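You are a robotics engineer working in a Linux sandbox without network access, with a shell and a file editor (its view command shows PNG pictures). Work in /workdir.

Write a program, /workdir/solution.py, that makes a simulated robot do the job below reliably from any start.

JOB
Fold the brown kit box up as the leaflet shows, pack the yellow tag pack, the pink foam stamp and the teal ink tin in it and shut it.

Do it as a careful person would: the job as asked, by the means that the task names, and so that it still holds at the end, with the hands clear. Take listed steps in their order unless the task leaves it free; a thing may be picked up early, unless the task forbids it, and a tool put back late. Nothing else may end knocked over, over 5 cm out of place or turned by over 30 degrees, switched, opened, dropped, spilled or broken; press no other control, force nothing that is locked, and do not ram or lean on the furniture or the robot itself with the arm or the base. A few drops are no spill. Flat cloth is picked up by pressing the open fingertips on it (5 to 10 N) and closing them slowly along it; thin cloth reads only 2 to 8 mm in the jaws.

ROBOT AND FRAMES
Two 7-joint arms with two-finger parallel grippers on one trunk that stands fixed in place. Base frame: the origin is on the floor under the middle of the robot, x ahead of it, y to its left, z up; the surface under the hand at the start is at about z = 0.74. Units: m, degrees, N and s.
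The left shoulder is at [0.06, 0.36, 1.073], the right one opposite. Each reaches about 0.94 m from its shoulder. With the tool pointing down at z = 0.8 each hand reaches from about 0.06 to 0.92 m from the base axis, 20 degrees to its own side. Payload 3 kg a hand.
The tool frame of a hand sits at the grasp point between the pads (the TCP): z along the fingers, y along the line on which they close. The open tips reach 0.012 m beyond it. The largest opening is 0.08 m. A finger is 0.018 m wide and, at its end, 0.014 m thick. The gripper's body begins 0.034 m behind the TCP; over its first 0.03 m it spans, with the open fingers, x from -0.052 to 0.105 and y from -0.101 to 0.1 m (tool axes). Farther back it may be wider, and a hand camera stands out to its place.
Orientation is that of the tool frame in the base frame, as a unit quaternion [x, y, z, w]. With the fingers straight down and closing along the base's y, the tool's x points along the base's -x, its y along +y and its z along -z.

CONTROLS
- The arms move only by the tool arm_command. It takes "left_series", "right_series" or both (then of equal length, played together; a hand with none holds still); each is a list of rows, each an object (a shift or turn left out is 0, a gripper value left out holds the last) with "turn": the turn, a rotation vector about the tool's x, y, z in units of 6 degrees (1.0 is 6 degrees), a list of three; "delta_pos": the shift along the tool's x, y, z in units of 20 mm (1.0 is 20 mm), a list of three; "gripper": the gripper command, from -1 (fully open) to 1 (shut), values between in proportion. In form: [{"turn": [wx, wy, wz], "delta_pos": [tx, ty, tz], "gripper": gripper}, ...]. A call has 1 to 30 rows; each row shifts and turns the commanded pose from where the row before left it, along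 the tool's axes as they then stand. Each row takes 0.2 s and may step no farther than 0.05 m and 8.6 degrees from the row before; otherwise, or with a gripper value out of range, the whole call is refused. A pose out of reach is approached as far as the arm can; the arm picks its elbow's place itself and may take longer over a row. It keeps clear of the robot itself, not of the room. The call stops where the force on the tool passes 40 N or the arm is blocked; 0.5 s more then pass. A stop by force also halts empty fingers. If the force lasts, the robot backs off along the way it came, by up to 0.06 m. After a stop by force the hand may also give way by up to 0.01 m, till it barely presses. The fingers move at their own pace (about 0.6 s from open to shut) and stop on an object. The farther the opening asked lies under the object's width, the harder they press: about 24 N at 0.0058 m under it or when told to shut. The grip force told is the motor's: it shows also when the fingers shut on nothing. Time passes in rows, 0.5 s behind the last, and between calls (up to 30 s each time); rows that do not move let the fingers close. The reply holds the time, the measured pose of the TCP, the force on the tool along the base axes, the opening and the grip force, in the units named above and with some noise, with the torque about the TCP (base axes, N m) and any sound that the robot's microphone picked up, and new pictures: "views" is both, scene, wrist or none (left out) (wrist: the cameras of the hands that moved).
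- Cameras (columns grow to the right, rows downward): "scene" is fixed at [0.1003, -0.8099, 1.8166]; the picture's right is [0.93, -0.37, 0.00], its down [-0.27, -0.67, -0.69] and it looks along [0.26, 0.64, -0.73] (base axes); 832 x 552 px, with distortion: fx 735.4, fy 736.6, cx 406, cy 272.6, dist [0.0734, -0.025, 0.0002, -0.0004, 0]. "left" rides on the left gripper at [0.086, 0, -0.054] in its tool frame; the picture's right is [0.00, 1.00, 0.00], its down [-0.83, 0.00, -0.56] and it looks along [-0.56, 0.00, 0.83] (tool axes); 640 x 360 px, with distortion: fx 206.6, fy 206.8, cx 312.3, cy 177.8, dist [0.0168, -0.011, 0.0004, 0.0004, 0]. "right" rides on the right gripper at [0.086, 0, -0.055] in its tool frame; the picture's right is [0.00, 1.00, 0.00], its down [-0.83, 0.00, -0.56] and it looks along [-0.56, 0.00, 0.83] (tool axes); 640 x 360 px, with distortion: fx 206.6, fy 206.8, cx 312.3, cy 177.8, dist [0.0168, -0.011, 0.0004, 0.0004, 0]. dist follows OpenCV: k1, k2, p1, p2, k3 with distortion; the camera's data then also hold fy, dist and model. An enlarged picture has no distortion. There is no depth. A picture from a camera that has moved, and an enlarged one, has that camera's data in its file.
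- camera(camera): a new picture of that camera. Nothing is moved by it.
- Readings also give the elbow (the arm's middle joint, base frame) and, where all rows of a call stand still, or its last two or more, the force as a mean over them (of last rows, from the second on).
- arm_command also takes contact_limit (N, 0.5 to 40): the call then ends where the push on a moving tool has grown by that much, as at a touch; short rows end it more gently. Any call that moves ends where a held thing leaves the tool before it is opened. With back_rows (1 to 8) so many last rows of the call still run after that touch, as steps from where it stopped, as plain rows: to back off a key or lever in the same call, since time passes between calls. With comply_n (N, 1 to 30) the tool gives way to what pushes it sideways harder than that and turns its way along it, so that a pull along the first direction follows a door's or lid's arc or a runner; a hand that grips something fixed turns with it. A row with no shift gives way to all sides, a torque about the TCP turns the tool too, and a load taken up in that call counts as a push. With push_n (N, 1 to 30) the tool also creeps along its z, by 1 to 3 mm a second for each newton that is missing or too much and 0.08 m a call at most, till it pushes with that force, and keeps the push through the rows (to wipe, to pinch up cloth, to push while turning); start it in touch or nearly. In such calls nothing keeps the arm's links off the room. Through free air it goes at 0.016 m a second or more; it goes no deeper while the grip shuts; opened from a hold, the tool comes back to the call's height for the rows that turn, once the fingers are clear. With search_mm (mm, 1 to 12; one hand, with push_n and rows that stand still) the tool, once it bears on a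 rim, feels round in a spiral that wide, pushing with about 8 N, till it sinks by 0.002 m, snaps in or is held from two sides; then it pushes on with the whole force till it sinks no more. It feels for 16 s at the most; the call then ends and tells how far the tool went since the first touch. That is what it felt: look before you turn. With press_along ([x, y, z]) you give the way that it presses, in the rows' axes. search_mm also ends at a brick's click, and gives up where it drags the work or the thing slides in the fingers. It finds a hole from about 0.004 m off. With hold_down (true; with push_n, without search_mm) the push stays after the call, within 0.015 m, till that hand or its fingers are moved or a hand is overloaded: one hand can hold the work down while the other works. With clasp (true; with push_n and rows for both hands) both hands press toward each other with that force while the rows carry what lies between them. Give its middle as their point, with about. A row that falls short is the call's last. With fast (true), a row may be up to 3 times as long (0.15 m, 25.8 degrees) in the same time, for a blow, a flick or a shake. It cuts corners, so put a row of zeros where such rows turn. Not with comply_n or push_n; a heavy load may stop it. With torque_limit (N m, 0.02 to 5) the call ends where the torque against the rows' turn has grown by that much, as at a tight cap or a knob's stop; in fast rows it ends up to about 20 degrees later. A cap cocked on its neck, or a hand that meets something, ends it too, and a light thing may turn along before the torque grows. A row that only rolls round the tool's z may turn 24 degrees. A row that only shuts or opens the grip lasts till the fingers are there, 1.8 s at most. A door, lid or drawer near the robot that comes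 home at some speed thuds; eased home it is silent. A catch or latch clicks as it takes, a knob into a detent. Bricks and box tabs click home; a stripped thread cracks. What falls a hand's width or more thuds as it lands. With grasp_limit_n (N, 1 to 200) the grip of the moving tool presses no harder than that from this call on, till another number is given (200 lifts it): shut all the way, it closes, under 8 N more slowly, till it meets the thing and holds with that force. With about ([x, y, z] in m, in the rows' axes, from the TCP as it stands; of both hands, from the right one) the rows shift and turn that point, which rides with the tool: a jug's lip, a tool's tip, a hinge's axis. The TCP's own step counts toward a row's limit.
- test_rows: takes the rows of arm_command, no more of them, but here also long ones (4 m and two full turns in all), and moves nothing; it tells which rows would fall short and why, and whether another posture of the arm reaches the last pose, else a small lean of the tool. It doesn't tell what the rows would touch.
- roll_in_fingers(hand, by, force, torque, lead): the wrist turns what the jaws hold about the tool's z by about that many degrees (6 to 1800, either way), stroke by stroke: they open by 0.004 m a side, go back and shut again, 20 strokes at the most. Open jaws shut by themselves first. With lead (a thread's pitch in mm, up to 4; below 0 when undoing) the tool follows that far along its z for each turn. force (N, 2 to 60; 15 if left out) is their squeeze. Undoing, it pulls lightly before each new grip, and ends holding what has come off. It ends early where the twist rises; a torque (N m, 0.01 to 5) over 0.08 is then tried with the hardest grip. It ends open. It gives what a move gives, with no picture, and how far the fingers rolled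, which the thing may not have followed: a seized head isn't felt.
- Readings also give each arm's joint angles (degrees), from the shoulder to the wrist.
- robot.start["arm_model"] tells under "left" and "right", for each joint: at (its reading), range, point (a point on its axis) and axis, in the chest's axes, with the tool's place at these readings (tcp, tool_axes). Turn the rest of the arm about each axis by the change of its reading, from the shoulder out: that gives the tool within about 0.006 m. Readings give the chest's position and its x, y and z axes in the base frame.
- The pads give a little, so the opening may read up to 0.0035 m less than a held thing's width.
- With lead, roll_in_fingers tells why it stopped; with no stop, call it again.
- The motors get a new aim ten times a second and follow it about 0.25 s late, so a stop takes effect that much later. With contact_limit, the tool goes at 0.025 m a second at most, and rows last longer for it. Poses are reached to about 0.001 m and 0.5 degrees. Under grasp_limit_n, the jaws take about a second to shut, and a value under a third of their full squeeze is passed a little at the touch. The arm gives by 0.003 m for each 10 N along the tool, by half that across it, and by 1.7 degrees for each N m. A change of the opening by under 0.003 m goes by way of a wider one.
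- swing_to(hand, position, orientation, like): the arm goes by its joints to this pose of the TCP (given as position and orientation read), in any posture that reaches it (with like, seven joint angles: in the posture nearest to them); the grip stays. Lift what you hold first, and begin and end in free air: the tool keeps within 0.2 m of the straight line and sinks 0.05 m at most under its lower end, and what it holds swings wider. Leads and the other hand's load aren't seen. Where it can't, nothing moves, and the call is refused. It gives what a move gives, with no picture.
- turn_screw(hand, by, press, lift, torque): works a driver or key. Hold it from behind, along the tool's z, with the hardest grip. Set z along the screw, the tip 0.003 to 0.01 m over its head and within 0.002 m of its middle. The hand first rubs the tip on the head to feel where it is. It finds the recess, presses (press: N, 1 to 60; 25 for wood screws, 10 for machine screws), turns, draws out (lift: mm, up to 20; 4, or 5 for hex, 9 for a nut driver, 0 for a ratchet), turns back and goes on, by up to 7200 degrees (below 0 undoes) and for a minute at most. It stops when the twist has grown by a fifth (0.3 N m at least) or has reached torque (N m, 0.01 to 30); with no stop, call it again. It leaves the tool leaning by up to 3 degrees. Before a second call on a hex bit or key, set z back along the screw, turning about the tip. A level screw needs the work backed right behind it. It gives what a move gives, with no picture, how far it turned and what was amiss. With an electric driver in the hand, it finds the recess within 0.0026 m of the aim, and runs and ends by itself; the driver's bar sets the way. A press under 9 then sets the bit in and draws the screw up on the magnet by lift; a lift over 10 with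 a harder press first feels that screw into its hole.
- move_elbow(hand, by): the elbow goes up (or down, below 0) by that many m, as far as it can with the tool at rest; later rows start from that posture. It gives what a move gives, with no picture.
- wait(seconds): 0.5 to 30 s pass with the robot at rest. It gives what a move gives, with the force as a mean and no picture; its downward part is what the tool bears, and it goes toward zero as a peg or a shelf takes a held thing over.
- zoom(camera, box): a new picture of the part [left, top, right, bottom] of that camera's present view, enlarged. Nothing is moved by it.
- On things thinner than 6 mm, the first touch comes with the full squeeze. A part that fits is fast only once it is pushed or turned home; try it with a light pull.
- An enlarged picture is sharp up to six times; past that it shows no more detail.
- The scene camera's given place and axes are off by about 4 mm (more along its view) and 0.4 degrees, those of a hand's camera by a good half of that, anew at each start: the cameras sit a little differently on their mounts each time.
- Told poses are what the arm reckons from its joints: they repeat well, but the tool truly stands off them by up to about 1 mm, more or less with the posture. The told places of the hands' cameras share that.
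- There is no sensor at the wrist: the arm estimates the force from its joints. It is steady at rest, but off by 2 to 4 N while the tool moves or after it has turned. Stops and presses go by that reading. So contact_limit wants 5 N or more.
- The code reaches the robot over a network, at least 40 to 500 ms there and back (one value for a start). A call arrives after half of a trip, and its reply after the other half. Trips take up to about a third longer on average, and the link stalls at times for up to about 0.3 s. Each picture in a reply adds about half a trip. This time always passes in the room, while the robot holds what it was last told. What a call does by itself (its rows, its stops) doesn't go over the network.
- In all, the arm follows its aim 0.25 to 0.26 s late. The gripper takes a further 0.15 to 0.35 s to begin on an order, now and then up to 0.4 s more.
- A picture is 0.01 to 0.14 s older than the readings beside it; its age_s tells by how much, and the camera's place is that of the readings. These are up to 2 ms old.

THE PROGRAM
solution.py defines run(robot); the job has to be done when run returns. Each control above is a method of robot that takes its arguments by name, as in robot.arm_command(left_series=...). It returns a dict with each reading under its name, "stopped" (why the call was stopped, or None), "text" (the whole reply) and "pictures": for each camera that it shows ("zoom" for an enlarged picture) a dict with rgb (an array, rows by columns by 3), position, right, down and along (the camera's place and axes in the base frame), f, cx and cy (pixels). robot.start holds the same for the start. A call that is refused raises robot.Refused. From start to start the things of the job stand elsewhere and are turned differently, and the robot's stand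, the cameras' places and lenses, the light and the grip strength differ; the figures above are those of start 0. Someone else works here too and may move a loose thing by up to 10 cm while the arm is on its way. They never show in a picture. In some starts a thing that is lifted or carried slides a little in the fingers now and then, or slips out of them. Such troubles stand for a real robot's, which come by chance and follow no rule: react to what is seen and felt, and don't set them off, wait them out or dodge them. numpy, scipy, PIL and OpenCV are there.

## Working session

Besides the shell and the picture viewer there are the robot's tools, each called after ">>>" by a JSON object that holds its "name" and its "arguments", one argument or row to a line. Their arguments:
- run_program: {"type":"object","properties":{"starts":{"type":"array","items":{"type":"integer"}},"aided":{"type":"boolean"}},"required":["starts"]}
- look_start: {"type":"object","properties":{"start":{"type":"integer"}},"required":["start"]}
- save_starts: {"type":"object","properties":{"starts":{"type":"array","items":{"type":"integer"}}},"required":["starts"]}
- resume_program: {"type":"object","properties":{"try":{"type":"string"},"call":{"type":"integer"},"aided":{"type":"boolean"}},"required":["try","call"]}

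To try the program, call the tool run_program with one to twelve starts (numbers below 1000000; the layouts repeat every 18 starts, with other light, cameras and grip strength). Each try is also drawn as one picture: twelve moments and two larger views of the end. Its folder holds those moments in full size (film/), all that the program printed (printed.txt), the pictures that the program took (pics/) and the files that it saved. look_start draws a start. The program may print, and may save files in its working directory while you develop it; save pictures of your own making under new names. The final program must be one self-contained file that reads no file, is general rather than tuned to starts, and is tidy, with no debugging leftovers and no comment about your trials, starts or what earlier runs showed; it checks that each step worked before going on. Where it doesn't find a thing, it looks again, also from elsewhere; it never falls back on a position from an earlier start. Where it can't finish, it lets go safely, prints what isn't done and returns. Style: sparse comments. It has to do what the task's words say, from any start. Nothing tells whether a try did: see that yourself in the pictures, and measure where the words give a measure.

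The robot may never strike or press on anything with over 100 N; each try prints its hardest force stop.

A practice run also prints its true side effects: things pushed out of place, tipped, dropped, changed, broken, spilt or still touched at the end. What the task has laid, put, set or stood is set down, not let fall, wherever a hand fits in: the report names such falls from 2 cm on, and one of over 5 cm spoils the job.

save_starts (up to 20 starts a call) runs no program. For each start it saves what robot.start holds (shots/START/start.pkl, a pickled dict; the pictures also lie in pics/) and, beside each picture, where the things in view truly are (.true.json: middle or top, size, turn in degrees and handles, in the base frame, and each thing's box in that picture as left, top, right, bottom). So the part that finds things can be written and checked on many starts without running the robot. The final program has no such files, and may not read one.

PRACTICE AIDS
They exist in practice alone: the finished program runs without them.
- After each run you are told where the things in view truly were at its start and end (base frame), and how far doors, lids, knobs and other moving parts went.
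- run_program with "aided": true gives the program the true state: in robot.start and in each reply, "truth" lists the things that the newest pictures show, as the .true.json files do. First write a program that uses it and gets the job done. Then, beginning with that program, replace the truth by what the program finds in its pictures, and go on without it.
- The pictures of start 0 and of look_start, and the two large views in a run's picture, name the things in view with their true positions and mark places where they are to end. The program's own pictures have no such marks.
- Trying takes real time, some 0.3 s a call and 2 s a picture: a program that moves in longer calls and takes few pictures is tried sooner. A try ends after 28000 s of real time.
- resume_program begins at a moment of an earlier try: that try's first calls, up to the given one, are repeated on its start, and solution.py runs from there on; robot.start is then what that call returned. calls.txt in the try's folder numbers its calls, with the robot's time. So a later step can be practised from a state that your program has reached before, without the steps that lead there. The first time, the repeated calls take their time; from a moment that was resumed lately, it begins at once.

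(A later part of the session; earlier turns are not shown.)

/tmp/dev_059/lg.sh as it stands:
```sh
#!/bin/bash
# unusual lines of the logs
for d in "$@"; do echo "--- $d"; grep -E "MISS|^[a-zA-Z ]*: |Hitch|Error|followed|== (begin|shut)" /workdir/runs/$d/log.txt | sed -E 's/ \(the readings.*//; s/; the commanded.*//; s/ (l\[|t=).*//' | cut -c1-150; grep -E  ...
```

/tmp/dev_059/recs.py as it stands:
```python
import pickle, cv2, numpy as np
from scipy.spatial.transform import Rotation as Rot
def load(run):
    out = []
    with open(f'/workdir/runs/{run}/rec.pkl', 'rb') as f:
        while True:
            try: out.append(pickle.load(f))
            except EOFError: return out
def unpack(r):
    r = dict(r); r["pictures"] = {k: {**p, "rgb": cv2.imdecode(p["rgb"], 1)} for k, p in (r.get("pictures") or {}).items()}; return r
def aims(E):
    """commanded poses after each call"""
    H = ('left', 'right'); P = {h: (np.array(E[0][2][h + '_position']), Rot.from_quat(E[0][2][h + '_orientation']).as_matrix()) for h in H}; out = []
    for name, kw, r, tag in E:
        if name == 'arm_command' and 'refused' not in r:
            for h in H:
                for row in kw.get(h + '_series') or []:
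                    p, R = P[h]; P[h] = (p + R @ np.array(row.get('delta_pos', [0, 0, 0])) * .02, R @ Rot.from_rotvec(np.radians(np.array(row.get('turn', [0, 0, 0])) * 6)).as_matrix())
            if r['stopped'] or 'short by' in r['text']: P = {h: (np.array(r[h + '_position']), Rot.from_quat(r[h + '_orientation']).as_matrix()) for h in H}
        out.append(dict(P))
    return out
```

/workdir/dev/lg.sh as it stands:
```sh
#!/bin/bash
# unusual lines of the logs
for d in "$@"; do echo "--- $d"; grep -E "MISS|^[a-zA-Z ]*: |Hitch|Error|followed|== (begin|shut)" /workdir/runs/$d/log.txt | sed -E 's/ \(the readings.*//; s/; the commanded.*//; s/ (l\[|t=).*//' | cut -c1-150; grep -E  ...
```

>>> {"name": "run_program", "arguments": {
  "starts": [40,42,43,45,48,49,52,53],
  "aided": true
}}

```text
start 40: the program ran to its end; ended at 617 s after 371 calls; force stops 0; side effects: none; picture: runs/061_start40/film.png
truly, at the start (base frame, m): brown kit box middle [0.573, 0.066, 0.747], turned -178.0 degrees; yellow tag pack middle [0.58, 0.321, 0.755], turned -101.0 degrees; brown kit box inside top [0.574, 0.064, 0.749], turned -178.0 degrees; pink foam stamp middle [0.692, 0.357, 0.756], turned 76.0 degrees; teal ink tin middle [0.591, 0.48, 0.756], turned 78.0 degrees; brown kit box right back ear middle [0.459, -0.046, 0.747], turned to 0.0 degrees (shut 90.0, open 0.0); brown kit box back wall middle [0.577, -0.043, 0.747], turned to -0.0 degrees (shut 90.0, open 0.0); brown kit box right side middle [0.455, 0.061, 0.747], turned to 0.0 degrees (shut 90.0, open 0.0); brown kit box right lid wing middle [0.474, -0.153, 0.747], turned to 0.0 degrees (shut 90.0, open 0.0); brown kit box lid middle [0.581, -0.145, 0.747], turned to 0.0 degrees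 (shut 90.0, open 0.0); black work board middle [0.664, 0.047, 0.743], turned -88.0 degrees; brown kit box left back ear middle [0.695, -0.038, 0.747], turned to 0.0 degrees (shut 90.0, open 0.0); brown kit box right front ear middle [0.452, 0.169, 0.747], turned to -0.0 degrees (shut 90.0, open 0.0); brown kit box lid flap middle [0.585, -0.244, 0.747], turned to 0.0 degrees (shut 90.0, open 0.0); brown kit box left lid wing middle [0.689, -0.145, 0.747], turned to 0.0 degrees (shut 90.0, open 0.0); brown kit box front wall middle [0.57, 0.174, 0.747], turned to -0.0 degrees (shut 90.0, open 0.0)
truly, at the end (base frame, m): brown kit box wall top middle [0.555, 0.01, 0.801], turned to 81.3 degrees (shut 90.0, open 0.0); brown kit box front wall middle [0.554, 0.014, 0.774], turned to 89.5 degrees (shut 90.0, open 0.0); brown kit box inner wall middle [0.555, 0.007, 0.775], turned to 97.8 degrees (shut 90.0, open 0.0); brown kit box lid middle [0.562, -0.072, 0.797], turned to 92.0 degrees (shut 90.0, open 0.0); brown kit box right side middle [0.471, -0.076, 0.774], turned to 89.9 degrees (shut 90.0, open 0.0); brown kit box left side middle [0.653, -0.06, 0.774], turned to 89.7 degrees (shut 90.0, open 0.0); black work board middle [0.665, 0.047, 0.743], turned -88.0 degrees; brown kit box back wall middle [0.569, -0.149, 0.774], turned to 90.5 degrees (shut 90.0, open 0.0); leaflet middle [0.836, 0.054, 0.879], turned -88.0 degrees; yellow t-shirt middle [0.751, -0.688, 0.773], its own corners (two of the hem, then the upper outer ends) [[0.841, -0.658, 0.75], [0.759, -0.651, 0.741], [0.68, -0.619, 0.745], [0.788, -0.774, 0.741]], the middle of its top edge [0.671, -0.727, 0.754], 20% lying open
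truly, parts that move: brown kit box right back ear turns from 90 (shut) to 0 (open) degrees: 0 at the start, -27.9 to 157.2 on the way, 90.7 at the end; brown kit box back wall turns from 90 (shut) to 0 (open) degrees: -0 at the start, -5.6 to 90.5 on the way, 90.5 at the end; brown kit box right side turns from 90 (shut) to 0 (open) degrees: 0 at the start, -3.6 to 147 on the way, 89.9 at the end; brown kit box right lid wing turns from 90 (shut) to 0 (open) degrees: 0 at the start, -6.5 to 110.8 on the way, 88.1 at the end; brown kit box lid turns from 90 (shut) to 0 (open) degrees: 0 at the start, -3.2 to 92 on the way, 92 at the end; brown kit box left back ear turns from 90 (shut) to 0 (open) degrees: 0 at the start, -27.9 to 158.9 on the way, 91.4 at the end; brown kit box right front ear turns from 90 (shut) to 0 (open) degrees: -0 at the start, -28 to 147.8 on the way, 89.6 at the end; brown kit box lid flap turns from 90 (shut) to 0 (open) degrees: 0 at the start, 0 to 159.7 on the way, 92.5 at the end
END The box is folded, packed and shut. shut> call 371 Ls=90 Rs=90 Lfe=90 Rfe=90 Fw=90 Wt=81 Iw=98 Lbe=91 Rbe=91 Bw=90 Lid=92 Lw=88 Rw=88 Fl=92 box=[0.562, -0.068] yaw=-175.0

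start 42: the program ran to its end; ended at 611 s after 368 calls; force stops 1, the hardest at 41 N; side effects: none; picture: runs/061_start42/film.png
truly, at the start (base frame, m): brown kit box middle [0.546, 0.02, 0.747], turned -175.0 degrees; yellow tag pack middle [0.609, 0.274, 0.755], turned 179.0 degrees; brown kit box inside top [0.546, 0.019, 0.749], turned -175.0 degrees; pink foam stamp middle [0.512, 0.401, 0.756], turned -168.0 degrees; teal ink tin middle [0.414, 0.36, 0.756], turned -71.0 degrees; brown kit box back wall middle [0.555, -0.088, 0.747], turned to -0.0 degrees (shut 90.0, open 0.0); leaflet middle [0.808, 0.022, 0.879], turned -85.0 degrees; brown kit box left back ear middle [0.673, -0.077, 0.747], turned to 0.0 degrees (shut 90.0, open 0.0); black work board middle [0.637, 0.007, 0.743], turned -85.0 degrees; brown kit box left side middle [0.663, 0.031, 0.747], turned to 0.0 degrees (shut 90.0, open 0.0); brown kit box lid middle [0.564, -0.19, 0.747], turned to 0.0 degrees (shut 90.0, open 0.0); brown kit box inner wall middle [0.531, 0.187, 0.747], turned to -0.0 degrees (shut 90.0, open 0.0); brown kit box left lid wing middle [0.672, -0.184, 0.747], turned to 0.0 degrees (shut 90.0, open 0.0); brown kit box right back ear middle [0.438, -0.097, 0.747], turned to 0.0 degrees (shut 90.0, open 0.0); brown kit box right side middle [0.428, 0.01, 0.747], turned to 0.0 degrees (shut 90.0, open 0.0); brown kit box front wall middle [0.536, 0.128, 0.747], turned to -0.0 degrees (shut 90.0, open 0.0)
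truly, at the end (base frame, m): brown kit box wall top middle [0.524, 0.007, 0.801], turned to 85.1 degrees (shut 90.0, open 0.0); brown kit box front wall middle [0.524, 0.01, 0.774], turned to 89.5 degrees (shut 90.0, open 0.0); brown kit box inner wall middle [0.524, 0.003, 0.775], turned to 94.1 degrees (shut 90.0, open 0.0); brown kit box lid middle [0.531, -0.076, 0.797], turned to 92.0 degrees (shut 90.0, open 0.0); brown kit box left side middle [0.622, -0.064, 0.774], turned to 89.9 degrees (shut 90.0, open 0.0); brown kit box right side middle [0.439, -0.079, 0.774], turned to 89.9 degrees (shut 90.0, open 0.0); black work board middle [0.638, 0.007, 0.743], turned -85.0 degrees; brown kit box back wall middle [0.537, -0.152, 0.774], turned to 90.5 degrees (shut 90.0, open 0.0); leaflet middle [0.809, 0.022, 0.879], turned -85.0 degrees
truly, parts that move: brown kit box back wall turns from 90 (shut) to 0 (open) degrees: -0 at the start, -5.2 to 90.5 on the way, 90.5 at the end; brown kit box left back ear turns from 90 (shut) to 0 (open) degrees: 0 at the start, -27.9 to 159.4 on the way, 91.2 at the end; brown kit box left side turns from 90 (shut) to 0 (open) degrees: 0 at the start, 0 to 146.4 on the way, 89.9 at the end; brown kit box lid turns from 90 (shut) to 0 (open) degrees: 0 at the start, -3.2 to 92 on the way, 92 at the end; brown kit box inner wall turns from 90 (shut) to 0 (open) degrees: -0 at the start, -0 to 109.4 on the way, 94.1 at the end; brown kit box left lid wing turns from 90 (shut) to 0 (open) degrees: 0 at the start, -0.1 to 109.4 on the way, 88.1 at the end; brown kit box right back ear turns from 90 (shut) to 0 (open) degrees: 0 at the start, -36.1 to 158.3 on the way, 91.4 at the end; brown kit box right side turns from 90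 (shut) to 0 (open) degrees: 0 at the start, -4.2 to 148.9 on the way, 89.9 at the end
END The box is folded, packed and shut. shut> call 368 Ls=90 Rs=90 Lfe=90 Rfe=90 Fw=90 Wt=85 Iw=94 Lbe=91 Rbe=91 Bw=88 Lid=92 Lw=88 Rw=88 Fl=91 box=[0.53, -0.071] yaw=-175.0

start 43: the program ran to its end; ended at 755 s after 345 calls; force stops 0; side effects: none; picture: runs/061_start43/film.png
truly, at the start (base frame, m): brown kit box middle [0.548, 0.038, 0.747], turned 174.0 degrees; yellow tag pack middle [0.679, 0.365, 0.755], turned 26.0 degrees; brown kit box inside top [0.548, 0.036, 0.749], turned 174.0 degrees; pink foam stamp middle [0.484, 0.347, 0.756], turned -72.0 degrees; teal ink tin middle [0.612, 0.276, 0.756], turned 67.0 degrees; brown kit box back wall middle [0.537, -0.07, 0.747], turned to -0.0 degrees (shut 90.0, open 0.0); black work board middle [0.635, 0.007, 0.743], turned -96.0 degrees; brown kit box left back ear middle [0.654, -0.081, 0.747], turned to 0.0 degrees (shut 90.0, open 0.0); leaflet middle [0.806, -0.01, 0.879], turned -96.0 degrees; brown kit box left side middle [0.665, 0.026, 0.747], turned to 0.0 degrees (shut 90.0, open 0.0); brown kit box lid middle [0.526, -0.172, 0.747], turned to 0.0 degrees (shut 90.0, open 0.0); brown kit box right back ear middle [0.419, -0.057, 0.747], turned to 0.0 degrees (shut 90.0, open 0.0); brown kit box right side middle [0.43, 0.05, 0.747], turned to 0.0 degrees (shut 90.0, open 0.0); brown kit box left lid wing middle [0.633, -0.186, 0.747], turned to 0.0 degrees (shut 90.0, open 0.0); brown kit box front wall middle [0.559, 0.146, 0.747], turned to -0.0 degrees (shut 90.0, open 0.0); brown kit box right lid wing middle [0.419, -0.164, 0.747], turned to 0.0 degrees (shut 90.0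, open 0.0)
truly, at the end (base frame, m): brown kit box middle [0.501, -0.074, 0.747], turned -174.0 degrees; brown kit box wall top middle [0.494, 0.004, 0.801], turned to 83.3 degrees (shut 90.0, open 0.0); brown kit box front wall middle [0.493, 0.007, 0.774], turned to 89.5 degrees (shut 90.0, open 0.0); brown kit box inner wall middle [0.494, 0.0, 0.775], turned to 95.8 degrees (shut 90.0, open 0.0); brown kit box lid middle [0.502, -0.078, 0.798], turned to 91.6 degrees (shut 90.0, open 0.0); brown kit box left side middle [0.592, -0.065, 0.774], turned to 89.9 degrees (shut 90.0, open 0.0); black work board middle [0.636, 0.007, 0.743], turned -96.0 degrees; brown kit box right lid wing middle [0.414, -0.084, 0.777], turned to 88.1 degrees (shut 90.0, open 0.0); brown kit box right side middle [0.41, -0.083, 0.774], turned to 89.9 degrees (shut 90.0, open 0.0); brown kit box back wall middle [0.509, -0.155, 0.774], turned to 90.5 degrees (shut 90.0, open 0.0); brown kit box right back ear middle [0.447, -0.156, 0.774], turned to 93.2 degrees (shut 90.0, open 0.0); leaflet middle [0.806, -0.01, 0.879], turned -96.0 degrees
truly, parts that move: brown kit box back wall turns from 90 (shut) to 0 (open) degrees: -0 at the start, -0.4 to 90.6 on the way, 90.5 at the end; brown kit box left back ear turns from 90 (shut) to 0 (open) degrees: 0 at the start, -27.9 to 160 on the way, 92.8 at the end; brown kit box left side turns from 90 (shut) to 0 (open) degrees: 0 at the start, 0 to 146.9 on the way, 89.9 at the end; brown kit box lid turns from 90 (shut) to 0 (open) degrees: 0 at the start, -3.2 to 91.6 on the way, 91.6 at the end; brown kit box right back ear turns from 90 (shut) to 0 (open) degrees: 0 at the start, -27.9 to 160.1 on the way, 93.2 at the end; brown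 kit box right side turns from 90 (shut) to 0 (open) degrees: 0 at the start, -3.9 to 146.8 on the way, 89.9 at the end; brown kit box left lid wing turns from 90 (shut) to 0 (open) degrees: 0 at the start, 0 to 108.9 on the way, 88.1 at the end; brown kit box front wall turns from 90 (shut) to 0 (open) degrees: -0 at the start, -0 to 90.6 on the way, 89.5 at the end
END The box is folded, packed and shut. shut> call 345 Ls=90 Rs=90 Lfe=90 Rfe=90 Fw=90 Wt=83 Iw=96 Lbe=93 Rbe=93 Bw=90 Lid=92 Lw=88 Rw=88 Fl=93 box=[0.501, -0.074] yaw=-174.0

start 45: the program ran to its end; ended at 599 s after 319 calls; force stops 0; side effects: none; picture: runs/061_start45/film.png
truly, at the start (base frame, m): brown kit box middle [0.653, -0.05, 0.747], turned 178.0 degrees; yellow tag pack middle [0.557, 0.329, 0.755], turned -135.0 degrees; brown kit box inside top [0.653, -0.052, 0.749], turned 178.0 degrees; pink foam stamp middle [0.613, 0.202, 0.756], turned 104.0 degrees; teal ink tin middle [0.711, 0.185, 0.756], turned -89.0 degrees; brown kit box back wall middle [0.65, -0.159, 0.747], turned to -0.0 degrees (shut 90.0, open 0.0); brown kit box lid middle [0.647, -0.262, 0.747], turned to 0.0 degrees (shut 90.0, open 0.0); brown kit box right back ear middle [0.532, -0.154, 0.747], turned to 0.0 degrees (shut 90.0, open 0.0); brown kit box right lid wing middle [0.539, -0.262, 0.747], turned to 0.0 degrees (shut 90.0, open 0.0); brown kit box left lid wing middle [0.754, -0.268, 0.747], turned to 0.0 degrees (shut 90.0, open 0.0); brown kit box left back ear middle [0.768, -0.161, 0.747], turned to 0.0 degrees (shut 90.0, open 0.0); brown kit box lid flap middle [0.644, -0.36, 0.747], turned to 0.0 degrees (shut 90.0, open 0.0); brown kit box right side middle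 [0.535, -0.047, 0.747], turned to 0.0 degrees (shut 90.0, open 0.0); black work board middle [0.742, -0.075, 0.743], turned -92.0 degrees; brown kit box inner wall middle [0.658, 0.117, 0.747], turned to -0.0 degrees (shut 90.0, open 0.0); brown kit box left side middle [0.771, -0.054, 0.747], turned to 0.0 degrees (shut 90.0, open 0.0)
truly, at the end (base frame, m): brown kit box wall top middle [0.569, 0.006, 0.801], turned to 82.9 degrees (shut 90.0, open 0.0); brown kit box front wall middle [0.569, 0.01, 0.774], turned to 89.5 degrees (shut 90.0, open 0.0); brown kit box inner wall middle [0.569, 0.003, 0.775], turned to 96.3 degrees (shut 90.0, open 0.0); brown kit box lid middle [0.576, -0.076, 0.797], turned to 91.7 degrees (shut 90.0, open 0.0); brown kit box right lid wing middle [0.489, -0.082, 0.777], turned to 88.1 degrees (shut 90.0, open 0.0); brown kit box right side middle [0.485, -0.08, 0.774], turned to 89.8 degrees (shut 90.0, open 0.0); brown kit box left side middle [0.667, -0.064, 0.774], turned to 89.7 degrees (shut 90.0, open 0.0); brown kit box back wall middle [0.583, -0.153, 0.774], turned to 90.5 degrees (shut 90.0, open 0.0); black work board middle [0.743, -0.075, 0.743], turned -92.0 degrees; leaflet middle [0.914, -0.08, 0.879], turned -92.0 degrees
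truly, parts that move: brown kit box back wall turns from 90 (shut) to 0 (open) degrees: -0 at the start, -5.4 to 90.5 on the way, 90.5 at the end; brown kit box lid turns from 90 (shut) to 0 (open) degrees: 0 at the start, -3.6 to 91.7 on the way, 91.7 at the end; brown kit box right back ear turns from 90 (shut) to 0 (open) degrees: 0 at the start, -27.9 to 160.1 on the way, 92.6 at the end; brown kit box right lid wing turns from 90 (shut) to 0 (open) degrees: 0 at the start, -9.2 to 111.5 on the way, 88.1 at the end; brown kit box left lid wing turns from 90 (shut) to 0 (open) degrees: 0 at the start, 0 to 107.3 on the way, 88 at the end; brown kit box left back ear turns from 90 (shut) to 0 (open) degrees: 0 at the start, -24.5 to 159.2 on the way, 92 at the end; brown kit box lid flap turns from 90 (shut) to 0 (open) degrees: 0 at the start, 0 to 159 on the way, 92.3 at the end; brown kit box right side turns from 90 (shut) to 0 (open) degrees: 0 at the start, -9.2 to 146.7 on the way, 89.8 at the end
END The box is folded, packed and shut. shut> call 319 Ls=90 Rs=90 Lfe=90 Rfe=90 Fw=90 Wt=83 Iw=96 Lbe=92 Rbe=93 Bw=90 Lid=92 Lw=88 Rw=88 Fl=92 box=[0.576, -0.072] yaw=-175.0

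start 48: the program ran to its end; ended at 598 s after 328 calls; force stops 0; side effects: none; picture: runs/061_start48/film.png
truly, at the start (base frame, m): brown kit box middle [0.642, -0.053, 0.747], turned -178.0 degrees; yellow tag pack middle [0.657, 0.198, 0.755], turned 19.0 degrees; brown kit box inside top [0.642, -0.055, 0.749], turned -178.0 degrees; pink foam stamp middle [0.698, 0.357, 0.756], turned -65.0 degrees; teal ink tin middle [0.524, 0.249, 0.756], turned -128.0 degrees; brown kit box right back ear middle [0.528, -0.165, 0.747], turned to 0.0 degrees (shut 90.0, open 0.0); brown kit box right side middle [0.524, -0.058, 0.747], turned to 0.0 degrees (shut 90.0, open 0.0); brown kit box back wall middle [0.646, -0.162, 0.747], turned to -0.0 degrees (shut 90.0, open 0.0); brown kit box right lid wing middle [0.543, -0.272, 0.747], turned to 0.0 degrees (shut 90.0, open 0.0); brown kit box right front ear middle [0.52, 0.05, 0.747], turned to -0.0 degrees (shut 90.0, open 0.0); brown kit box lid middle [0.65, -0.265, 0.747], turned to 0.0 degrees (shut 90.0, open 0.0); brown kit box front wall middle [0.638, 0.055, 0.747], turned to -0.0 degrees (shut 90.0, open 0.0); black work board middle [0.733, -0.072, 0.743], turned -88.0 degrees; brown kit box wall top middle [0.637, 0.085, 0.747], turned to -0.0 degrees (shut 90.0, open 0.0); brown kit box left back ear middle [0.764, -0.157, 0.747], turned to 0.0 degrees (shut 90.0, open 0.0); brown kit box left side middle [0.76, -0.049, 0.747], turned to 0.0 degrees (shut 90.0, open 0.0)
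truly, at the end (base frame, m): brown kit box wall top middle [0.566, 0.007, 0.801], turned to 82.1 degrees (shut 90.0, open 0.0); brown kit box front wall middle [0.566, 0.01, 0.774], turned to 89.5 degrees (shut 90.0, open 0.0); brown kit box inner wall middle [0.566, 0.003, 0.775], turned to 97.0 degrees (shut 90.0, open 0.0); brown kit box lid middle [0.572, -0.076, 0.797], turned to 91.9 degrees (shut 90.0, open 0.0); brown kit box right lid wing middle [0.484, -0.08, 0.777], turned to 88.1 degrees (shut 90.0, open 0.0); brown kit box right side middle [0.48, -0.078, 0.774], turned to 89.8 degrees (shut 90.0, open 0.0); brown kit box left side middle [0.663, -0.065, 0.774], turned to 89.8 degrees (shut 90.0, open 0.0); brown kit box back wall middle [0.577, -0.153, 0.774], turned to 90.5 degrees (shut 90.0, open 0.0); black work board middle [0.734, -0.072, 0.743], turned -88.0 degrees; leaflet middle [0.905, -0.066, 0.879], turned -88.0 degrees
truly, parts that move: brown kit box right back ear turns from 90 (shut) to 0 (open) degrees: 0 at the start, -29.7 to 160 on the way, 91.9 at the end; brown kit box right side turns from 90 (shut) to 0 (open) degrees: 0 at the start, -4.2 to 147.4 on the way, 89.8 at the end; brown kit box back wall turns from 90 (shut) to 0 (open) degrees: -0 at the start, -5.4 to 90.5 on the way, 90.5 at the end; brown kit box right lid wing turns from 90 (shut) to 0 (open) degrees: 0 at the start, -6.3 to 111.3 on the way, 88.1 at the end; brown kit box right front ear turns from 90 (shut) to 0 (open) degrees: -0 at the start, -29.7 to 147.5 on the way, 89.6 at the end; brown kit box lid turns from 90 (shut) to 0 (open) degrees: 0 at the start, -3.3 to 91.9 on the way, 91.9 at the end; brown kit box front wall turns from 90 (shut) to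 0 (open) degrees: -0 at the start, -0 to 90.5 on the way, 89.5 at the end; brown kit box wall top turns from 90 (shut) to 0 (open) degrees: -0 at the start, -0.1 to 97.7 on the way, 82.1 at the end
END The box is folded, packed and shut. shut> call 328 Ls=90 Rs=90 Lfe=90 Rfe=90 Fw=90 Wt=82 Iw=97 Lbe=91 Rbe=92 Bw=90 Lid=92 Lw=88 Rw=88 Fl=92 box=[0.572, -0.072] yaw=-176.0

start 49: the program ran to its end; ended at 641 s after 351 calls; force stops 0; side effects: none; picture: runs/061_start49/film.png
truly, at the start (base frame, m): brown kit box middle [0.537, 0.01, 0.747], turned -177.0 degrees; yellow tag pack middle [0.655, 0.321, 0.755], turned -92.0 degrees; brown kit box inside top [0.537, 0.009, 0.749], turned -177.0 degrees; pink foam stamp middle [0.477, 0.25, 0.756], turned 86.0 degrees; teal ink tin middle [0.549, 0.361, 0.756], turned -9.0 degrees; leaflet middle [0.799, 0.003, 0.879], turned -87.0 degrees; brown kit box left side middle [0.655, 0.017, 0.747], turned to 0.0 degrees (shut 90.0, open 0.0); black work board middle [0.628, -0.006, 0.743], turned -87.0 degrees; brown kit box front wall middle [0.531, 0.119, 0.747], turned to -0.0 degrees (shut 90.0, open 0.0); brown kit box left front ear middle [0.649, 0.124, 0.747], turned to -0.0 degrees (shut 90.0, open 0.0); brown kit box back wall middle [0.543, -0.098, 0.747], turned to -0.0 degrees (shut 90.0, open 0.0); brown kit box left back ear middle [0.661, -0.091, 0.747], turned to 0.0 degrees (shut 90.0, open 0.0); brown kit box wall top middle [0.529, 0.148, 0.747], turned to -0.0 degrees (shut 90.0, open 0.0); brown kit box inner wall middle [0.528, 0.178, 0.747], turned to -0.0 degrees (shut 90.0, open 0.0); brown kit box right side middle [0.419, 0.004, 0.747], turned to 0.0 degrees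 (shut 90.0, open 0.0); brown kit box right front ear middle [0.413, 0.111, 0.747], turned to -0.0 degrees (shut 90.0, open 0.0)
truly, at the end (base frame, m): brown kit box wall top middle [0.52, 0.005, 0.801], turned to 85.8 degrees (shut 90.0, open 0.0); brown kit box front wall middle [0.52, 0.008, 0.774], turned to 89.5 degrees (shut 90.0, open 0.0); brown kit box inner wall middle [0.52, 0.001, 0.775], turned to 93.5 degrees (shut 90.0, open 0.0); brown kit box lid flap middle [0.521, -0.004, 0.772], turned to 91.9 degrees (shut 90.0, open 0.0); brown kit box lid middle [0.526, -0.078, 0.797], turned to 91.8 degrees (shut 90.0, open 0.0); brown kit box left side middle [0.617, -0.067, 0.774], turned to 89.6 degrees (shut 90.0, open 0.0); brown kit box right lid wing middle [0.438, -0.082, 0.777], turned to 88.1 degrees (shut 90.0, open 0.0); brown kit box right side middle [0.435, -0.08, 0.774], turned to 90.1 degrees (shut 90.0, open 0.0); black work board middle [0.628, -0.006, 0.743], turned -87.0 degrees; brown kit box back wall middle [0.532, -0.155, 0.774], turned to 90.5 degrees (shut 90.0, open 0.0); leaflet middle [0.8, 0.003, 0.879], turned -87.0 degrees
truly, parts that move: brown kit box left side turns from 90 (shut) to 0 (open) degrees: 0 at the start, 0 to 146.7 on the way, 89.6 at the end; brown kit box front wall turns from 90 (shut) to 0 (open) degrees: -0 at the start, -0 to 90.6 on the way, 89.5 at the end; brown kit box left front ear turns from 90 (shut) to 0 (open) degrees: -0 at the start, -27.9 to 141.6 on the way, 89.6 at the end; brown kit box back wall turns from 90 (shut) to 0 (open) degrees: -0 at the start, -2.1 to 90.5 on the way, 90.5 at the end; brown kit box left back ear turns from 90 (shut) to 0 (open) degrees: 0 at the start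, -27.9 to 160.5 on the way, 92.1 at the end; brown kit box wall top turns from 90 (shut) to 0 (open) degrees: -0 at the start, -0 to 97.6 on the way, 85.8 at the end; brown kit box inner wall turns from 90 (shut) to 0 (open) degrees: -0 at the start, -0 to 101.5 on the way, 93.5 at the end; brown kit box right side turns from 90 (shut) to 0 (open) degrees: 0 at the start, -4.5 to 149.4 on the way, 90.1 at the end
END The box is folded, packed and shut. shut> call 351 Ls=90 Rs=90 Lfe=90 Rfe=90 Fw=90 Wt=86 Iw=94 Lbe=92 Rbe=92 Bw=89 Lid=92 Lw=88 Rw=88 Fl=92 box=[0.526, -0.074] yaw=-176.0

start 52: the program ran to its end; ended at 767 s after 405 calls; force stops 0; side effects: none; picture: runs/061_start52/film.png
truly, at the start (base frame, m): brown kit box middle [0.727, -0.003, 0.747], turned 175.0 degrees; yellow tag pack middle [0.752, 0.246, 0.755], turned 129.0 degrees; brown kit box inside top [0.727, -0.005, 0.749], turned 175.0 degrees; pink foam stamp middle [0.803, 0.447, 0.754], turned -89.0 degrees; teal ink tin middle [0.703, 0.45, 0.754], turned 126.0 degrees; brown kit box right front ear middle [0.619, 0.114, 0.747], turned to -0.0 degrees (shut 90.0, open 0.0); brown kit box right back ear middle [0.6, -0.1, 0.747], turned to 0.0 degrees (shut 90.0, open 0.0); brown kit box right side middle [0.609, 0.007, 0.747], turned to 0.0 degrees (shut 90.0, open 0.0); brown kit box inner wall middle [0.742, 0.163, 0.747], turned to 0.0 degrees (shut 90.0, open 0.0); brown kit box right lid wing middle [0.6, -0.207, 0.747], turned to 0.0 degrees (shut 90.0, open 0.0); brown kit box wall top middle [0.74, 0.134, 0.747], turned to -0.0 degrees (shut 90.0, open 0.0); brown kit box front wall middle [0.737, 0.104, 0.747], turned to -0.0 degrees (shut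 90.0, open 0.0)
truly, at the end (base frame, m): brown kit box wall top middle [0.647, 0.005, 0.801], turned to 81.8 degrees (shut 90.0, open 0.0); brown kit box front wall middle [0.647, 0.008, 0.774], turned to 89.5 degrees (shut 90.0, open 0.0); brown kit box inner wall middle [0.647, 0.001, 0.775], turned to 97.4 degrees (shut 90.0, open 0.0); brown kit box lid middle [0.653, -0.078, 0.797], turned to 92.0 degrees (shut 90.0, open 0.0); brown kit box right lid wing middle [0.565, -0.082, 0.777], turned to 88.1 degrees (shut 90.0, open 0.0); brown kit box right side middle [0.561, -0.08, 0.774], turned to 89.9 degrees (shut 90.0, open 0.0); brown kit box left side middle [0.744, -0.067, 0.774], turned to 89.6 degrees (shut 90.0, open 0.0); brown kit box back wall middle [0.659, -0.155, 0.774], turned to 90.5 degrees (shut 90.0, open 0.0); black work board middle [0.815, -0.033, 0.743], turned -95.0 degrees; leaflet middle [0.986, -0.049, 0.879], turned -95.0 degrees
truly, parts that move: brown kit box right front ear turns from 90 (shut) to 0 (open) degrees: -0 at the start, -28 to 148.6 on the way, 89.6 at the end; brown kit box right back ear turns from 90 (shut) to 0 (open) degrees: 0 at the start, -28 to 158.3 on the way, 91.8 at the end; brown kit box right side turns from 90 (shut) to 0 (open) degrees: 0 at the start, -3.4 to 147 on the way, 89.9 at the end; brown kit box inner wall turns from 90 (shut) to 0 (open) degrees: 0 at the start, 0 to 102.8 on the way, 97.4 at the end; brown kit box right lid wing turns from 90 (shut) to 0 (open) degrees: 0 at the start, -2.3 to 109 on the way, 88.1 at the end; brown kit box wall top turns from 90 (shut) to 0 (open) degrees: -0 at the start, -0.1 to 97.7 on the way, 81.8 at the end; brown kit box front wall turns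 from 90 (shut) to 0 (open) degrees: -0 at the start, -0 to 90.6 on the way, 89.5 at the end; brown kit box lid turns from 90 (shut) to 0 (open) degrees: 0 at the start, -3.3 to 92 on the way, 92 at the end
END The box is folded, packed and shut. shut> call 405 Ls=90 Rs=90 Lfe=90 Rfe=90 Fw=90 Wt=82 Iw=97 Lbe=92 Rbe=92 Bw=90 Lid=92 Lw=88 Rw=88 Fl=92 box=[0.653, -0.073] yaw=-176.0

start 53: the program ran to its end; ended at 639 s after 330 calls; force stops 0; side effects: none; picture: runs/061_start53/film.png
truly, at the start (base frame, m): brown kit box middle [0.57, -0.037, 0.747], turned 179.0 degrees; yellow tag pack middle [0.658, 0.339, 0.755], turned 58.0 degrees; brown kit box inside top [0.57, -0.039, 0.749], turned 179.0 degrees; pink foam stamp middle [0.559, 0.211, 0.756], turned 84.0 degrees; teal ink tin middle [0.681, 0.226, 0.756], turned 119.0 degrees; leaflet middle [0.831, -0.062, 0.879], turned -91.0 degrees; brown kit box left back ear middle [0.686, -0.146, 0.747], turned to 0.0 degrees (shut 90.0, open 0.0); brown kit box left lid wing middle [0.675, -0.253, 0.747], turned to 0.0 degrees (shut 90.0, open 0.0); brown kit box inner wall middle [0.572, 0.13, 0.747], turned to -0.0 degrees (shut 90.0, open 0.0); brown kit box back wall middle [0.568, -0.146, 0.747], turned to -0.0 degrees (shut 90.0, open 0.0); brown kit box lid middle [0.567, -0.249, 0.747], turned to 0.0 degrees (shut 90.0, open 0.0); black work board middle [0.659, -0.06, 0.743], turned -91.0 degrees; brown kit box left side middle [0.688, -0.039, 0.747], turned to 0.0 degrees (shut 90.0, open 0.0); brown kit box wall top middle [0.571, 0.101, 0.747], turned to -0.0 degrees (shut 90.0, open 0.0); brown kit box front wall middle [0.571, 0.071, 0.747], turned to -0.0 degrees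 (shut 90.0, open 0.0); brown kit box lid flap middle [0.566, -0.347, 0.747], turned to 0.0 degrees (shut 90.0, open 0.0)
truly, at the end (base frame, m): brown kit box wall top middle [0.554, 0.006, 0.801], turned to 83.0 degrees (shut 90.0, open 0.0); brown kit box front wall middle [0.554, 0.01, 0.774], turned to 89.5 degrees (shut 90.0, open 0.0); brown kit box inner wall middle [0.555, 0.002, 0.775], turned to 96.2 degrees (shut 90.0, open 0.0); brown kit box lid middle [0.56, -0.077, 0.797], turned to 91.8 degrees (shut 90.0, open 0.0); brown kit box right side middle [0.469, -0.079, 0.774], turned to 89.9 degrees (shut 90.0, open 0.0); brown kit box left side middle [0.651, -0.066, 0.774], turned to 89.6 degrees (shut 90.0, open 0.0); black work board middle [0.66, -0.06, 0.743], turned -91.0 degrees; brown kit box back wall middle [0.566, -0.153, 0.774], turned to 90.4 degrees (shut 90.0, open 0.0); leaflet middle [0.832, -0.062, 0.879], turned -91.0 degrees
truly, parts that move: brown kit box left back ear turns from 90 (shut) to 0 (open) degrees: 0 at the start, -25.5 to 158.4 on the way, 92.2 at the end; brown kit box left lid wing turns from 90 (shut) to 0 (open) degrees: 0 at the start, 0 to 110.5 on the way, 88 at the end; brown kit box inner wall turns from 90 (shut) to 0 (open) degrees: -0 at the start, -0 to 110.3 on the way, 96.2 at the end; brown kit box back wall turns from 90 (shut) to 0 (open) degrees: -0 at the start, -5.7 to 90.6 on the way, 90.4 at the end; brown kit box lid turns from 90 (shut) to 0 (open) degrees: 0 at the start, -3.5 to 91.8 on the way, 91.8 at the end; brown kit box left side turns from 90 (shut) to 0 (open) degrees: 0 at the start, 0 to 145.5 on the way, 89.6 at the end; brown kit box wall top turns from 90 (shut) to 0 (open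) degrees: -0 at the start, -0 to 97.7 on the way, 83 at the end; brown kit box front wall turns from 90 (shut) to 0 (open) degrees: -0 at the start, -0 to 90.6 on the way, 89.5 at the end
END The box is folded, packed and shut. shut> call 330 Ls=90 Rs=90 Lfe=90 Rfe=90 Fw=90 Wt=83 Iw=96 Lbe=92 Rbe=94 Bw=88 Lid=92 Lw=88 Rw=88 Fl=92 box=[0.56, -0.072] yaw=-176.0
```

```bash
cd /workdir/dev; ./lg.sh 061_start40 061_start42 061_start43 061_start45 061_start48 061_start49 061_start52 061_start53; grep -h "lowered.*Fl=" ../runs/061*/log.txt | cut -c1-120; grep -h " top .*Lid=.* Fl=" ../runs/061*/log.txt | cut -c1-120
```

```text
--- 061_start40
6 == begin sup0.90 err-0.8,1.2,0.1 
MISS 24 left [ 4.  -0.   7.6] [ 6.  2. 10.]
MISS 85 right [1.  0.1 3.4] [-0. -1.  1.]
MISS 230 left [ 0.7 -0.3  3.9] [-1.  1.  1.]
MISS 260 left [ 0.5 -0.7  4. ] [ 2. -2.  2.]
pack: stopped in row 4 (left hand): the held thing left the tool
pack: stopped in row 4 (left hand): the held thing left the tool
360 followed sup0.57 err-1.0,4.6,0.7 Fl:93~87
371 == shut sup0.67 err-0.4,1.4,0.1 
pack  x5; sup0.57 sup0.67 
--- 061_start42
6 == begin sup0.88 err-0.6,0.2,0.0 
near wing: stopped in row 9 (right hand): the force on the tool passed its limit at 41 N
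357 followed sup0.72 err-0.7,0.9,0.2 
368 == shut sup0.73 err-0.4,0.2,0.5 
near wing x2; pack  x3; sup0.69 sup0.72 
--- 061_start43
6 == begin sup0.88 err-1.6,1.9,-0.0 
MISS 24 left [4.4 0.6 7.2] [ 0. -2. 12.]
335 followed sup0.62 err-2.7,4.3,0.8 Fl:93~87
345 == shut sup0.71 err-1.1,2.3,0.1 Fl:93~73
pack  x3; sup0.62 sup0.71 
--- 061_start45
6 == begin sup0.84 err-1.1,1.5,-0.0 
MISS 28 left [3.3 0.3 8. ] [ 3.  2. 11.]
MISS 110 left [ 1.1 -0.2  4.5] [ 1. -0. -1.]
308 followed sup0.49 err-0.3,2.2,-0.1 
319 == shut sup0.74 err-0.6,1.5,0.1 
pack  x3; sup0.49 sup0.62 
--- 061_start48
6 == begin sup0.91 err0.5,0.8,-0.1 
MISS 81 right [0.6 0.8 4. ] [ 1. -2. -2.]
317 followed sup0.52 err0.8,3.6,0.7 Fl:93~87
328 == shut sup0.77 err0.8,1.0,0.2 
pack  x3; sup0.52 sup0.68 
--- 061_start49
6 == begin sup0.86 err0.5,0.0,0.0 
MISS 25 left [4.2 0.5 7.5] [4. 3. 9.]
MISS 184 right [-2.   0.5  9.3] [0. 0. 0.]
MISS 185 right [-0.6  0.2  9.6] [ 1. -1. -0.]
MISS 186 right [-0.4  0.  10.2] [ 1. -1.  1.]
341 followed sup0.50 err0.6,2.3,-0.2 
351 == shut sup0.56 err0.8,1.6,-0.1 Fl:92~66
pack  x3; sup0.50 sup0.56 
--- 061_start52
6 == begin sup0.92 err0.7,1.2,-0.1 
MISS 96 right [1.2 0.1 4.2] [ 0.  0. -3.]
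pack: stopped in row 4 (left hand): the held thing left the tool
pack: stopped in row 10 (left hand): the held thing left the tool
394 followed sup0.52 err2.2,2.2,-0.1 
405 == shut sup0.60 err1.2,1.4,-0.0 Fl:92~72
pack  x5; sup0.52 sup0.60 
--- 061_start53
6 == begin sup0.89 err0.5,1.0,0.1 
MISS 27 left [3.2 0.2 8. ] [ 1. -0. 11.]
MISS 84 right [-0.1  0.6  4.3] [-0. -0.  2.]
319 followed sup0.63 err1.0,2.4,-0.2 
330 == shut sup0.69 err1.1,1.6,0.2 Fl:92~73
pack  x3; sup0.63 sup0.68 
190 lowered l[-87,-200,8]F[-6,8,20] r[-51,-336,4]F[1,-9,4] Lid=0 Rw=93 Fl=16 d[-1,1,2] 0 sw6,47
227 lowered l[-86,-200,6]F[-5,11,26] r[-51,-336,4]F[-2,-8,4] Lid=0 Rw=92 Fl=12 d[-1,3,2] 0 sw3,48
203 lowered l[-86,-200,6]F[-8,8,19] r[-51,-336,4]F[1,-10,3] Lid=0 Rw=93 Fl=16 d[-1,1,2] 1 sw3,45
178 lowered l[-86,-200,7]F[-6,12,22] r[-51,-336,4]F[2,-7,-3] Lid=0 Rw=93 Fl=17 d[-2,0,2] 0 sw12,48
187 lowered l[-86,-200,6]F[-3,4,22] r[-51,-336,4]F[0,-8,8] Lid=0 Rw=93 Fl=12 d[-2,3,2] 0 sw9,46
211 lowered l[-87,-200,6]F[-7,13,21] r[-51,-336,4]F[0,-11,2] Lid=0 Rw=93 Fl=16 d[-2,2,2] 0 sw6,44
219 lowered l[-85,-200,6]F[-3,16,19] r[-52,-337,4]F[0,-11,3] Lid=0 Rw=93 Fl=15 d[-1,0,2] 0 sw13,45
189 lowered l[-86,-200,6]F[-7,10,19] r[-51,-337,4]F[0,-10,1] Lid=0 Rw=93 Fl=15 d[0,1,2] 0 sw5,47
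205 top l[-91,50,31]F[-1,1,8] r[-52,-265,15]F[-2,-3,3] Lid=-0 Fl=159 d[1,-1,1] 1 sw6,36
242 top l[-90,50,30]F[-1,1,17] r[-52,-266,16]F[1,-3,3] Lid=-0 Fl=158 d[1,1,1] 0 sw4,37
219 top l[-91,50,30]F[-5,-3,1] r[-52,-266,15]F[0,-1,3] Lid=-0 Fl=159 d[1,-1,2] 1 sw3,34
193 top l[-91,50,30]F[-1,2,7] r[-52,-266,15]F[3,-2,1] Lid=-0 Fl=159 d[1,-2,1] 0 sw10,36
202 top l[-90,50,30]F[0,-3,11] r[-51,-266,15]F[0,-4,3] Lid=-0 Fl=159 d[2,0,1] 0 sw8,35
227 top l[-91,49,29]F[-2,5,7] r[-51,-266,15]F[0,-4,2] Lid=-0 Fl=159 d[0,0,1] -0 sw6,34
235 top l[-91,50,30]F[1,4,8] r[-52,-266,15]F[-3,-3,3] Lid=-0 Fl=159 d[1,-1,1] 1 sw11,33
204 top l[-90,50,30]F[-1,2,7] r[-52,-266,15]F[1,0,2] Lid=-0 Fl=159 d[1,0,2] 0 sw5,36
```

```bash
cd /workdir/dev; grep -n -B12 -A10 "near wing: stopped" ../runs/061_start42/log.txt | cut -c1-170; echo; grep -n -B10 -A8 "MISS 184" ../runs/061_start49/log.txt | cut -c1-170; cat calls.py; cat fb.py
```

```text
41-135 held 0.0026 l[92,50,30]F[1,1,12] r[33,-200,160]F[-1,0,1] Ls=90 Rs=89 d[1,-2,2] -0 sw-2,35
42-137 top l[92,50,30]F[1,1,12] r[-58,-43,29]F[0,-1,2] Lbe=-11 Rbe=158 d[1,-1,1] -0 sw-2,33
43-141 top l[92,50,30]F[0,1,11] r[59,-42,28]F[-2,1,1] Lbe=159 Rbe=92 d[0,-1,2] -0 sw-2,42
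44-150 == back ears sup0.81 err-1.0,0.5,0.1  t=261 Lbe=92 Rbe=92 d[1,0,1] -0 sw-3,32
45-154 held 0.0026 l[92,50,30]F[-2,2,12] r[32,-199,160]F[-1,1,0] Ls=90 Rs=89 d[1,0,2] -0 sw-3,32
46-163 == carry sup0.79 err-0.8,0.4,0.1  t=274 Lbe=92 Rbe=92 d[0,0,2] -0 sw-1,30
47-elbow right 46 36 [-44.  44.  59.]
48-167 seesaw l[-80,-180,4]F[0,4,18] r[101,-249,20]F[0,0,2] Lid=-1 Lw=0 Rw=-6 d[0,-1,7] -0 sw-6,37
49-169 hold l[-79,-181,4]F[-2,1,20] r[91,-250,16]F[5,-1,2] Lid=1 Lw=12 Rw=-0 d[0,-2,2] -0 sw-1,36
50-171 top l[-79,-182,4]F[-3,-1,21] r[47,-253,53]F[6,0,2] Lid=0 Lw=92 Rw=0 d[3,-3,2] -1 sw-1,35
51-elbow right 19 37 [-53.  38.  78.]
52-179 == far wing sup0.78 err-1.1,0.1,0.1  t=305 Lbe=92 Rbe=92 Lw=51 d[1,0,2] -0 sw0,36
53:near wing: stopped in row 9 (right hand): the force on the tool passed its limit at 41 N (the readings are from after the stop); the commanded pose is now the measured
54-191 == near wing sup0.77 err-1.0,0.2,0.1  t=317 Lbe=91 Rbe=92 Lw=51 d[1,0,1] 0 sw0,32
55-elbow right 29 37 [-62.  43.  58.]
56-195 pin l[-19,110,160]F[1,0,5] r[53,-289,10]F[5,-3,34] Lid=-0 Lw=51 Rw=-0 d[1,0,2] 0 sw0,36
57-197 45 l[-83,-201,37]F[-7,1,6] r[53,-289,10]F[5,-3,33] Lid=-0 Lw=51 Rw=37 d[4,1,2] -1 sw-8,36
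58-198 top l[-44,-201,51]F[-2,-1,7] r[53,-289,10]F[5,-2,34] Lid=-0 Lw=51 Rw=99 d[4,1,2] -1 sw-6,36
59-205 == near wing sup0.81 err-1.0,-0.2,0.1  t=346 Lbe=91 Rbe=92 Lw=51 Rw=56 d[1,1,1] 0 sw0,39
60-209 held 0.0026 l[-91,50,30]F[-1,0,17] r[51,-200,160]F[-1,0,0] Ls=90 Rs=90 d[1,1,2] 0 sw4,39
61-217 == carry sup0.81 err-0.2,0.2,0.3  t=360 Lbe=91 Rbe=92 Lw=51 Rw=56 d[1,0,2] 0 sw0,39
62-220 pin l[11,110,161]F[1,-1,5] r[53,-289,10]F[3,-2,28] Lid=-0 Lw=51 Rw=56 d[1,0,1] 0 sw0,40
63-222 pinched 0.0026 l[-88,-200,6]F[1,-1,4] r[52,-288,10]F[1,-2,28] Lid=-0 Rw=89 Fl=1 d[0,1,2] 0 sw2,40

47-158 == carry sup0.73 err0.9,1.1,-0.2  t=292 Lbe=92 Rbe=92 d[-1,-1,2] 0 sw-1,30
48-elbow right 45 38 [-48.  45.  62.]
49-162 seesaw l[-79,-179,4]F[-3,10,13] r[101,-249,20]F[0,-1,1] Lid=-1 Lw=0 Rw=-7 d[-1,-1,6] 0 sw-3,39
50-164 hold l[-79,-180,4]F[-8,7,18] r[91,-250,16]F[3,-2,0] Lid=1 Lw=11 Rw=0 d[-1,-3,2] 0 sw1,38
51-166 top l[-79,-181,4]F[-6,5,18] r[48,-252,53]F[4,0,3] Lid=0 Lw=92 Rw=0 d[1,-4,2] -1 sw1,37
52-elbow right 21 37 [-53.  38.  79.]
53-174 == far wing sup0.71 err0.5,0.6,-0.0  t=324 Lbe=92 Rbe=92 Lw=52 d[-1,-1,1] 0 sw0,36
54-177 pin l[60,115,160]F[-2,4,-1] r[51,-288,10]F[10,-2,38] Lid=-0 Lw=52 Rw=0 d[-1,-1,2] 0 sw0,28
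55-179 45 l[-82,-200,35]F[-9,10,-4] r[53,-289,12]F[7,-4,7] Lid=-4 Lw=52 Rw=20 d[18,-3,19] -3 sw-7,29
56-180 top l[-44,-201,50]F[-7,6,-1] r[53,-289,12]F[5,-2,6] Lid=-0 Lw=52 Rw=84 d[22,-2,1] -4 sw-6,29
57:MISS 184 right [-2.   0.5  9.3] [0. 0. 0.]
58-MISS 185 right [-0.6  0.2  9.6] [ 1. -1. -0.]
59-MISS 186 right [-0.4  0.  10.2] [ 1. -1.  1.]
60-188 == near wing sup0.66 err0.5,1.0,-0.1 Rw:47~53 t=355 Lbe=92 Rbe=92 Lw=52 Rw=47 d[0,0,1] 0 sw0,36
61-192 held 0.0027 l[-91,50,30]F[-3,5,6] r[51,-196,170]F[1,-1,2] Ls=90 Rs=90 d[0,0,1] 0 sw5,36
62-201 == carry sup0.69 err1.2,0.9,0.1 Rw:47~53 t=373 Lbe=92 Rbe=92 Lw=52 Rw=47 d[-1,0,1] 0 sw0,35
63-204 pin l[15,111,160]F[-1,5,-3] r[52,-289,10]F[5,-5,29] Lid=-0 Lw=52 Rw=47 d[-1,0,1] 0 sw0,33
64-206 pinched 0.0027 l[-88,-200,6]F[-5,6,-1] r[51,-287,10]F[4,-4,28] Lid=-0 Rw=90 Fl=1 d[-1,1,1] 0 sw4,34
65-210 under l[-87,-200,29]F[-2,3,-3] r[-52,-339,5]F[0,-1,0] Lid=-0 Rw=82 Fl=1 d[-2,1,13] 0 sw4,44
from recs import *
import sys
E=load(sys.argv[1]); T={}; names=sys.argv[4:] or ['brown kit box']
for i,(n,kw,r,tag) in enumerate(E):
    now={t['name']:t for t in r.get('truth') or []}
    if int(sys.argv[2])<=i<=int(sys.argv[3]) and 'left_position' in r:
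        o=[i,n[:4],len(kw.get('left_series') or kw.get('right_series') or []),'t%.0f'%r['time']]
        for h in ('left','right'):
            if h+'_series' in kw or kw.get('hand')==h: o+=[h[0],(np.array(r[h+'_position'])*1000).round().astype(int).tolist(),np.round(r[h+'_force']).astype(int).tolist(),r[h+'_width']]
        o.append((r['stopped'] or '')[:30])
        for k in names:
            t=now.get(k) or now.get('brown kit box '+k)
            if t: o.append((t['now'],) if 'now' in t else (np.round(np.array(t['centre'])*1000).astype(int).tolist(),t['yaw'],t.get('tilt')))
        print(*o)
"""follow bench"""
from vb import *
ims = []
for run in sys.argv[1:]:
    S = pairs(run); rig = R0(); eyes = Eyes(rig); rig.robot = type('x', (), {'T': {}})()
    V = views_of(S[0][2], eyes.mounts); eyes.find_blank(V, .2); eyes.find_blank(V + views_of(S[1][2], eyes.mounts), 0); eyes.find_board(V + views_of(S[1][2], eyes.mounts)); eyes.fixed = LATCHED
    for i, tag, r, T in surveys(run):
        if tag == 'ramp':
            last = [s for s in S if s[0] < i][-1]; eyes.adopt(true_state(last[3])); rig.robot.T = last[3]; eyes.locate(views_of(last[2], eyes.mounts, o=rig.origin), [{"back wall": 42, "lid": 11}]); e0 = pose_error(eyes)[:24]
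            rig.robot.T = T; V = views_of(r, eyes.mounts, o=rig.origin); eyes.follow(V, {**SHUT, 'lid': 66}); print(run, i, e0, '|', pose_error(eyes)[:70])
            st = true_state(T); ims.append(draw(V[0], st, V[0].match_edges(fold_up(st), 3)))
if ims: save(ims[:4], 2)
```

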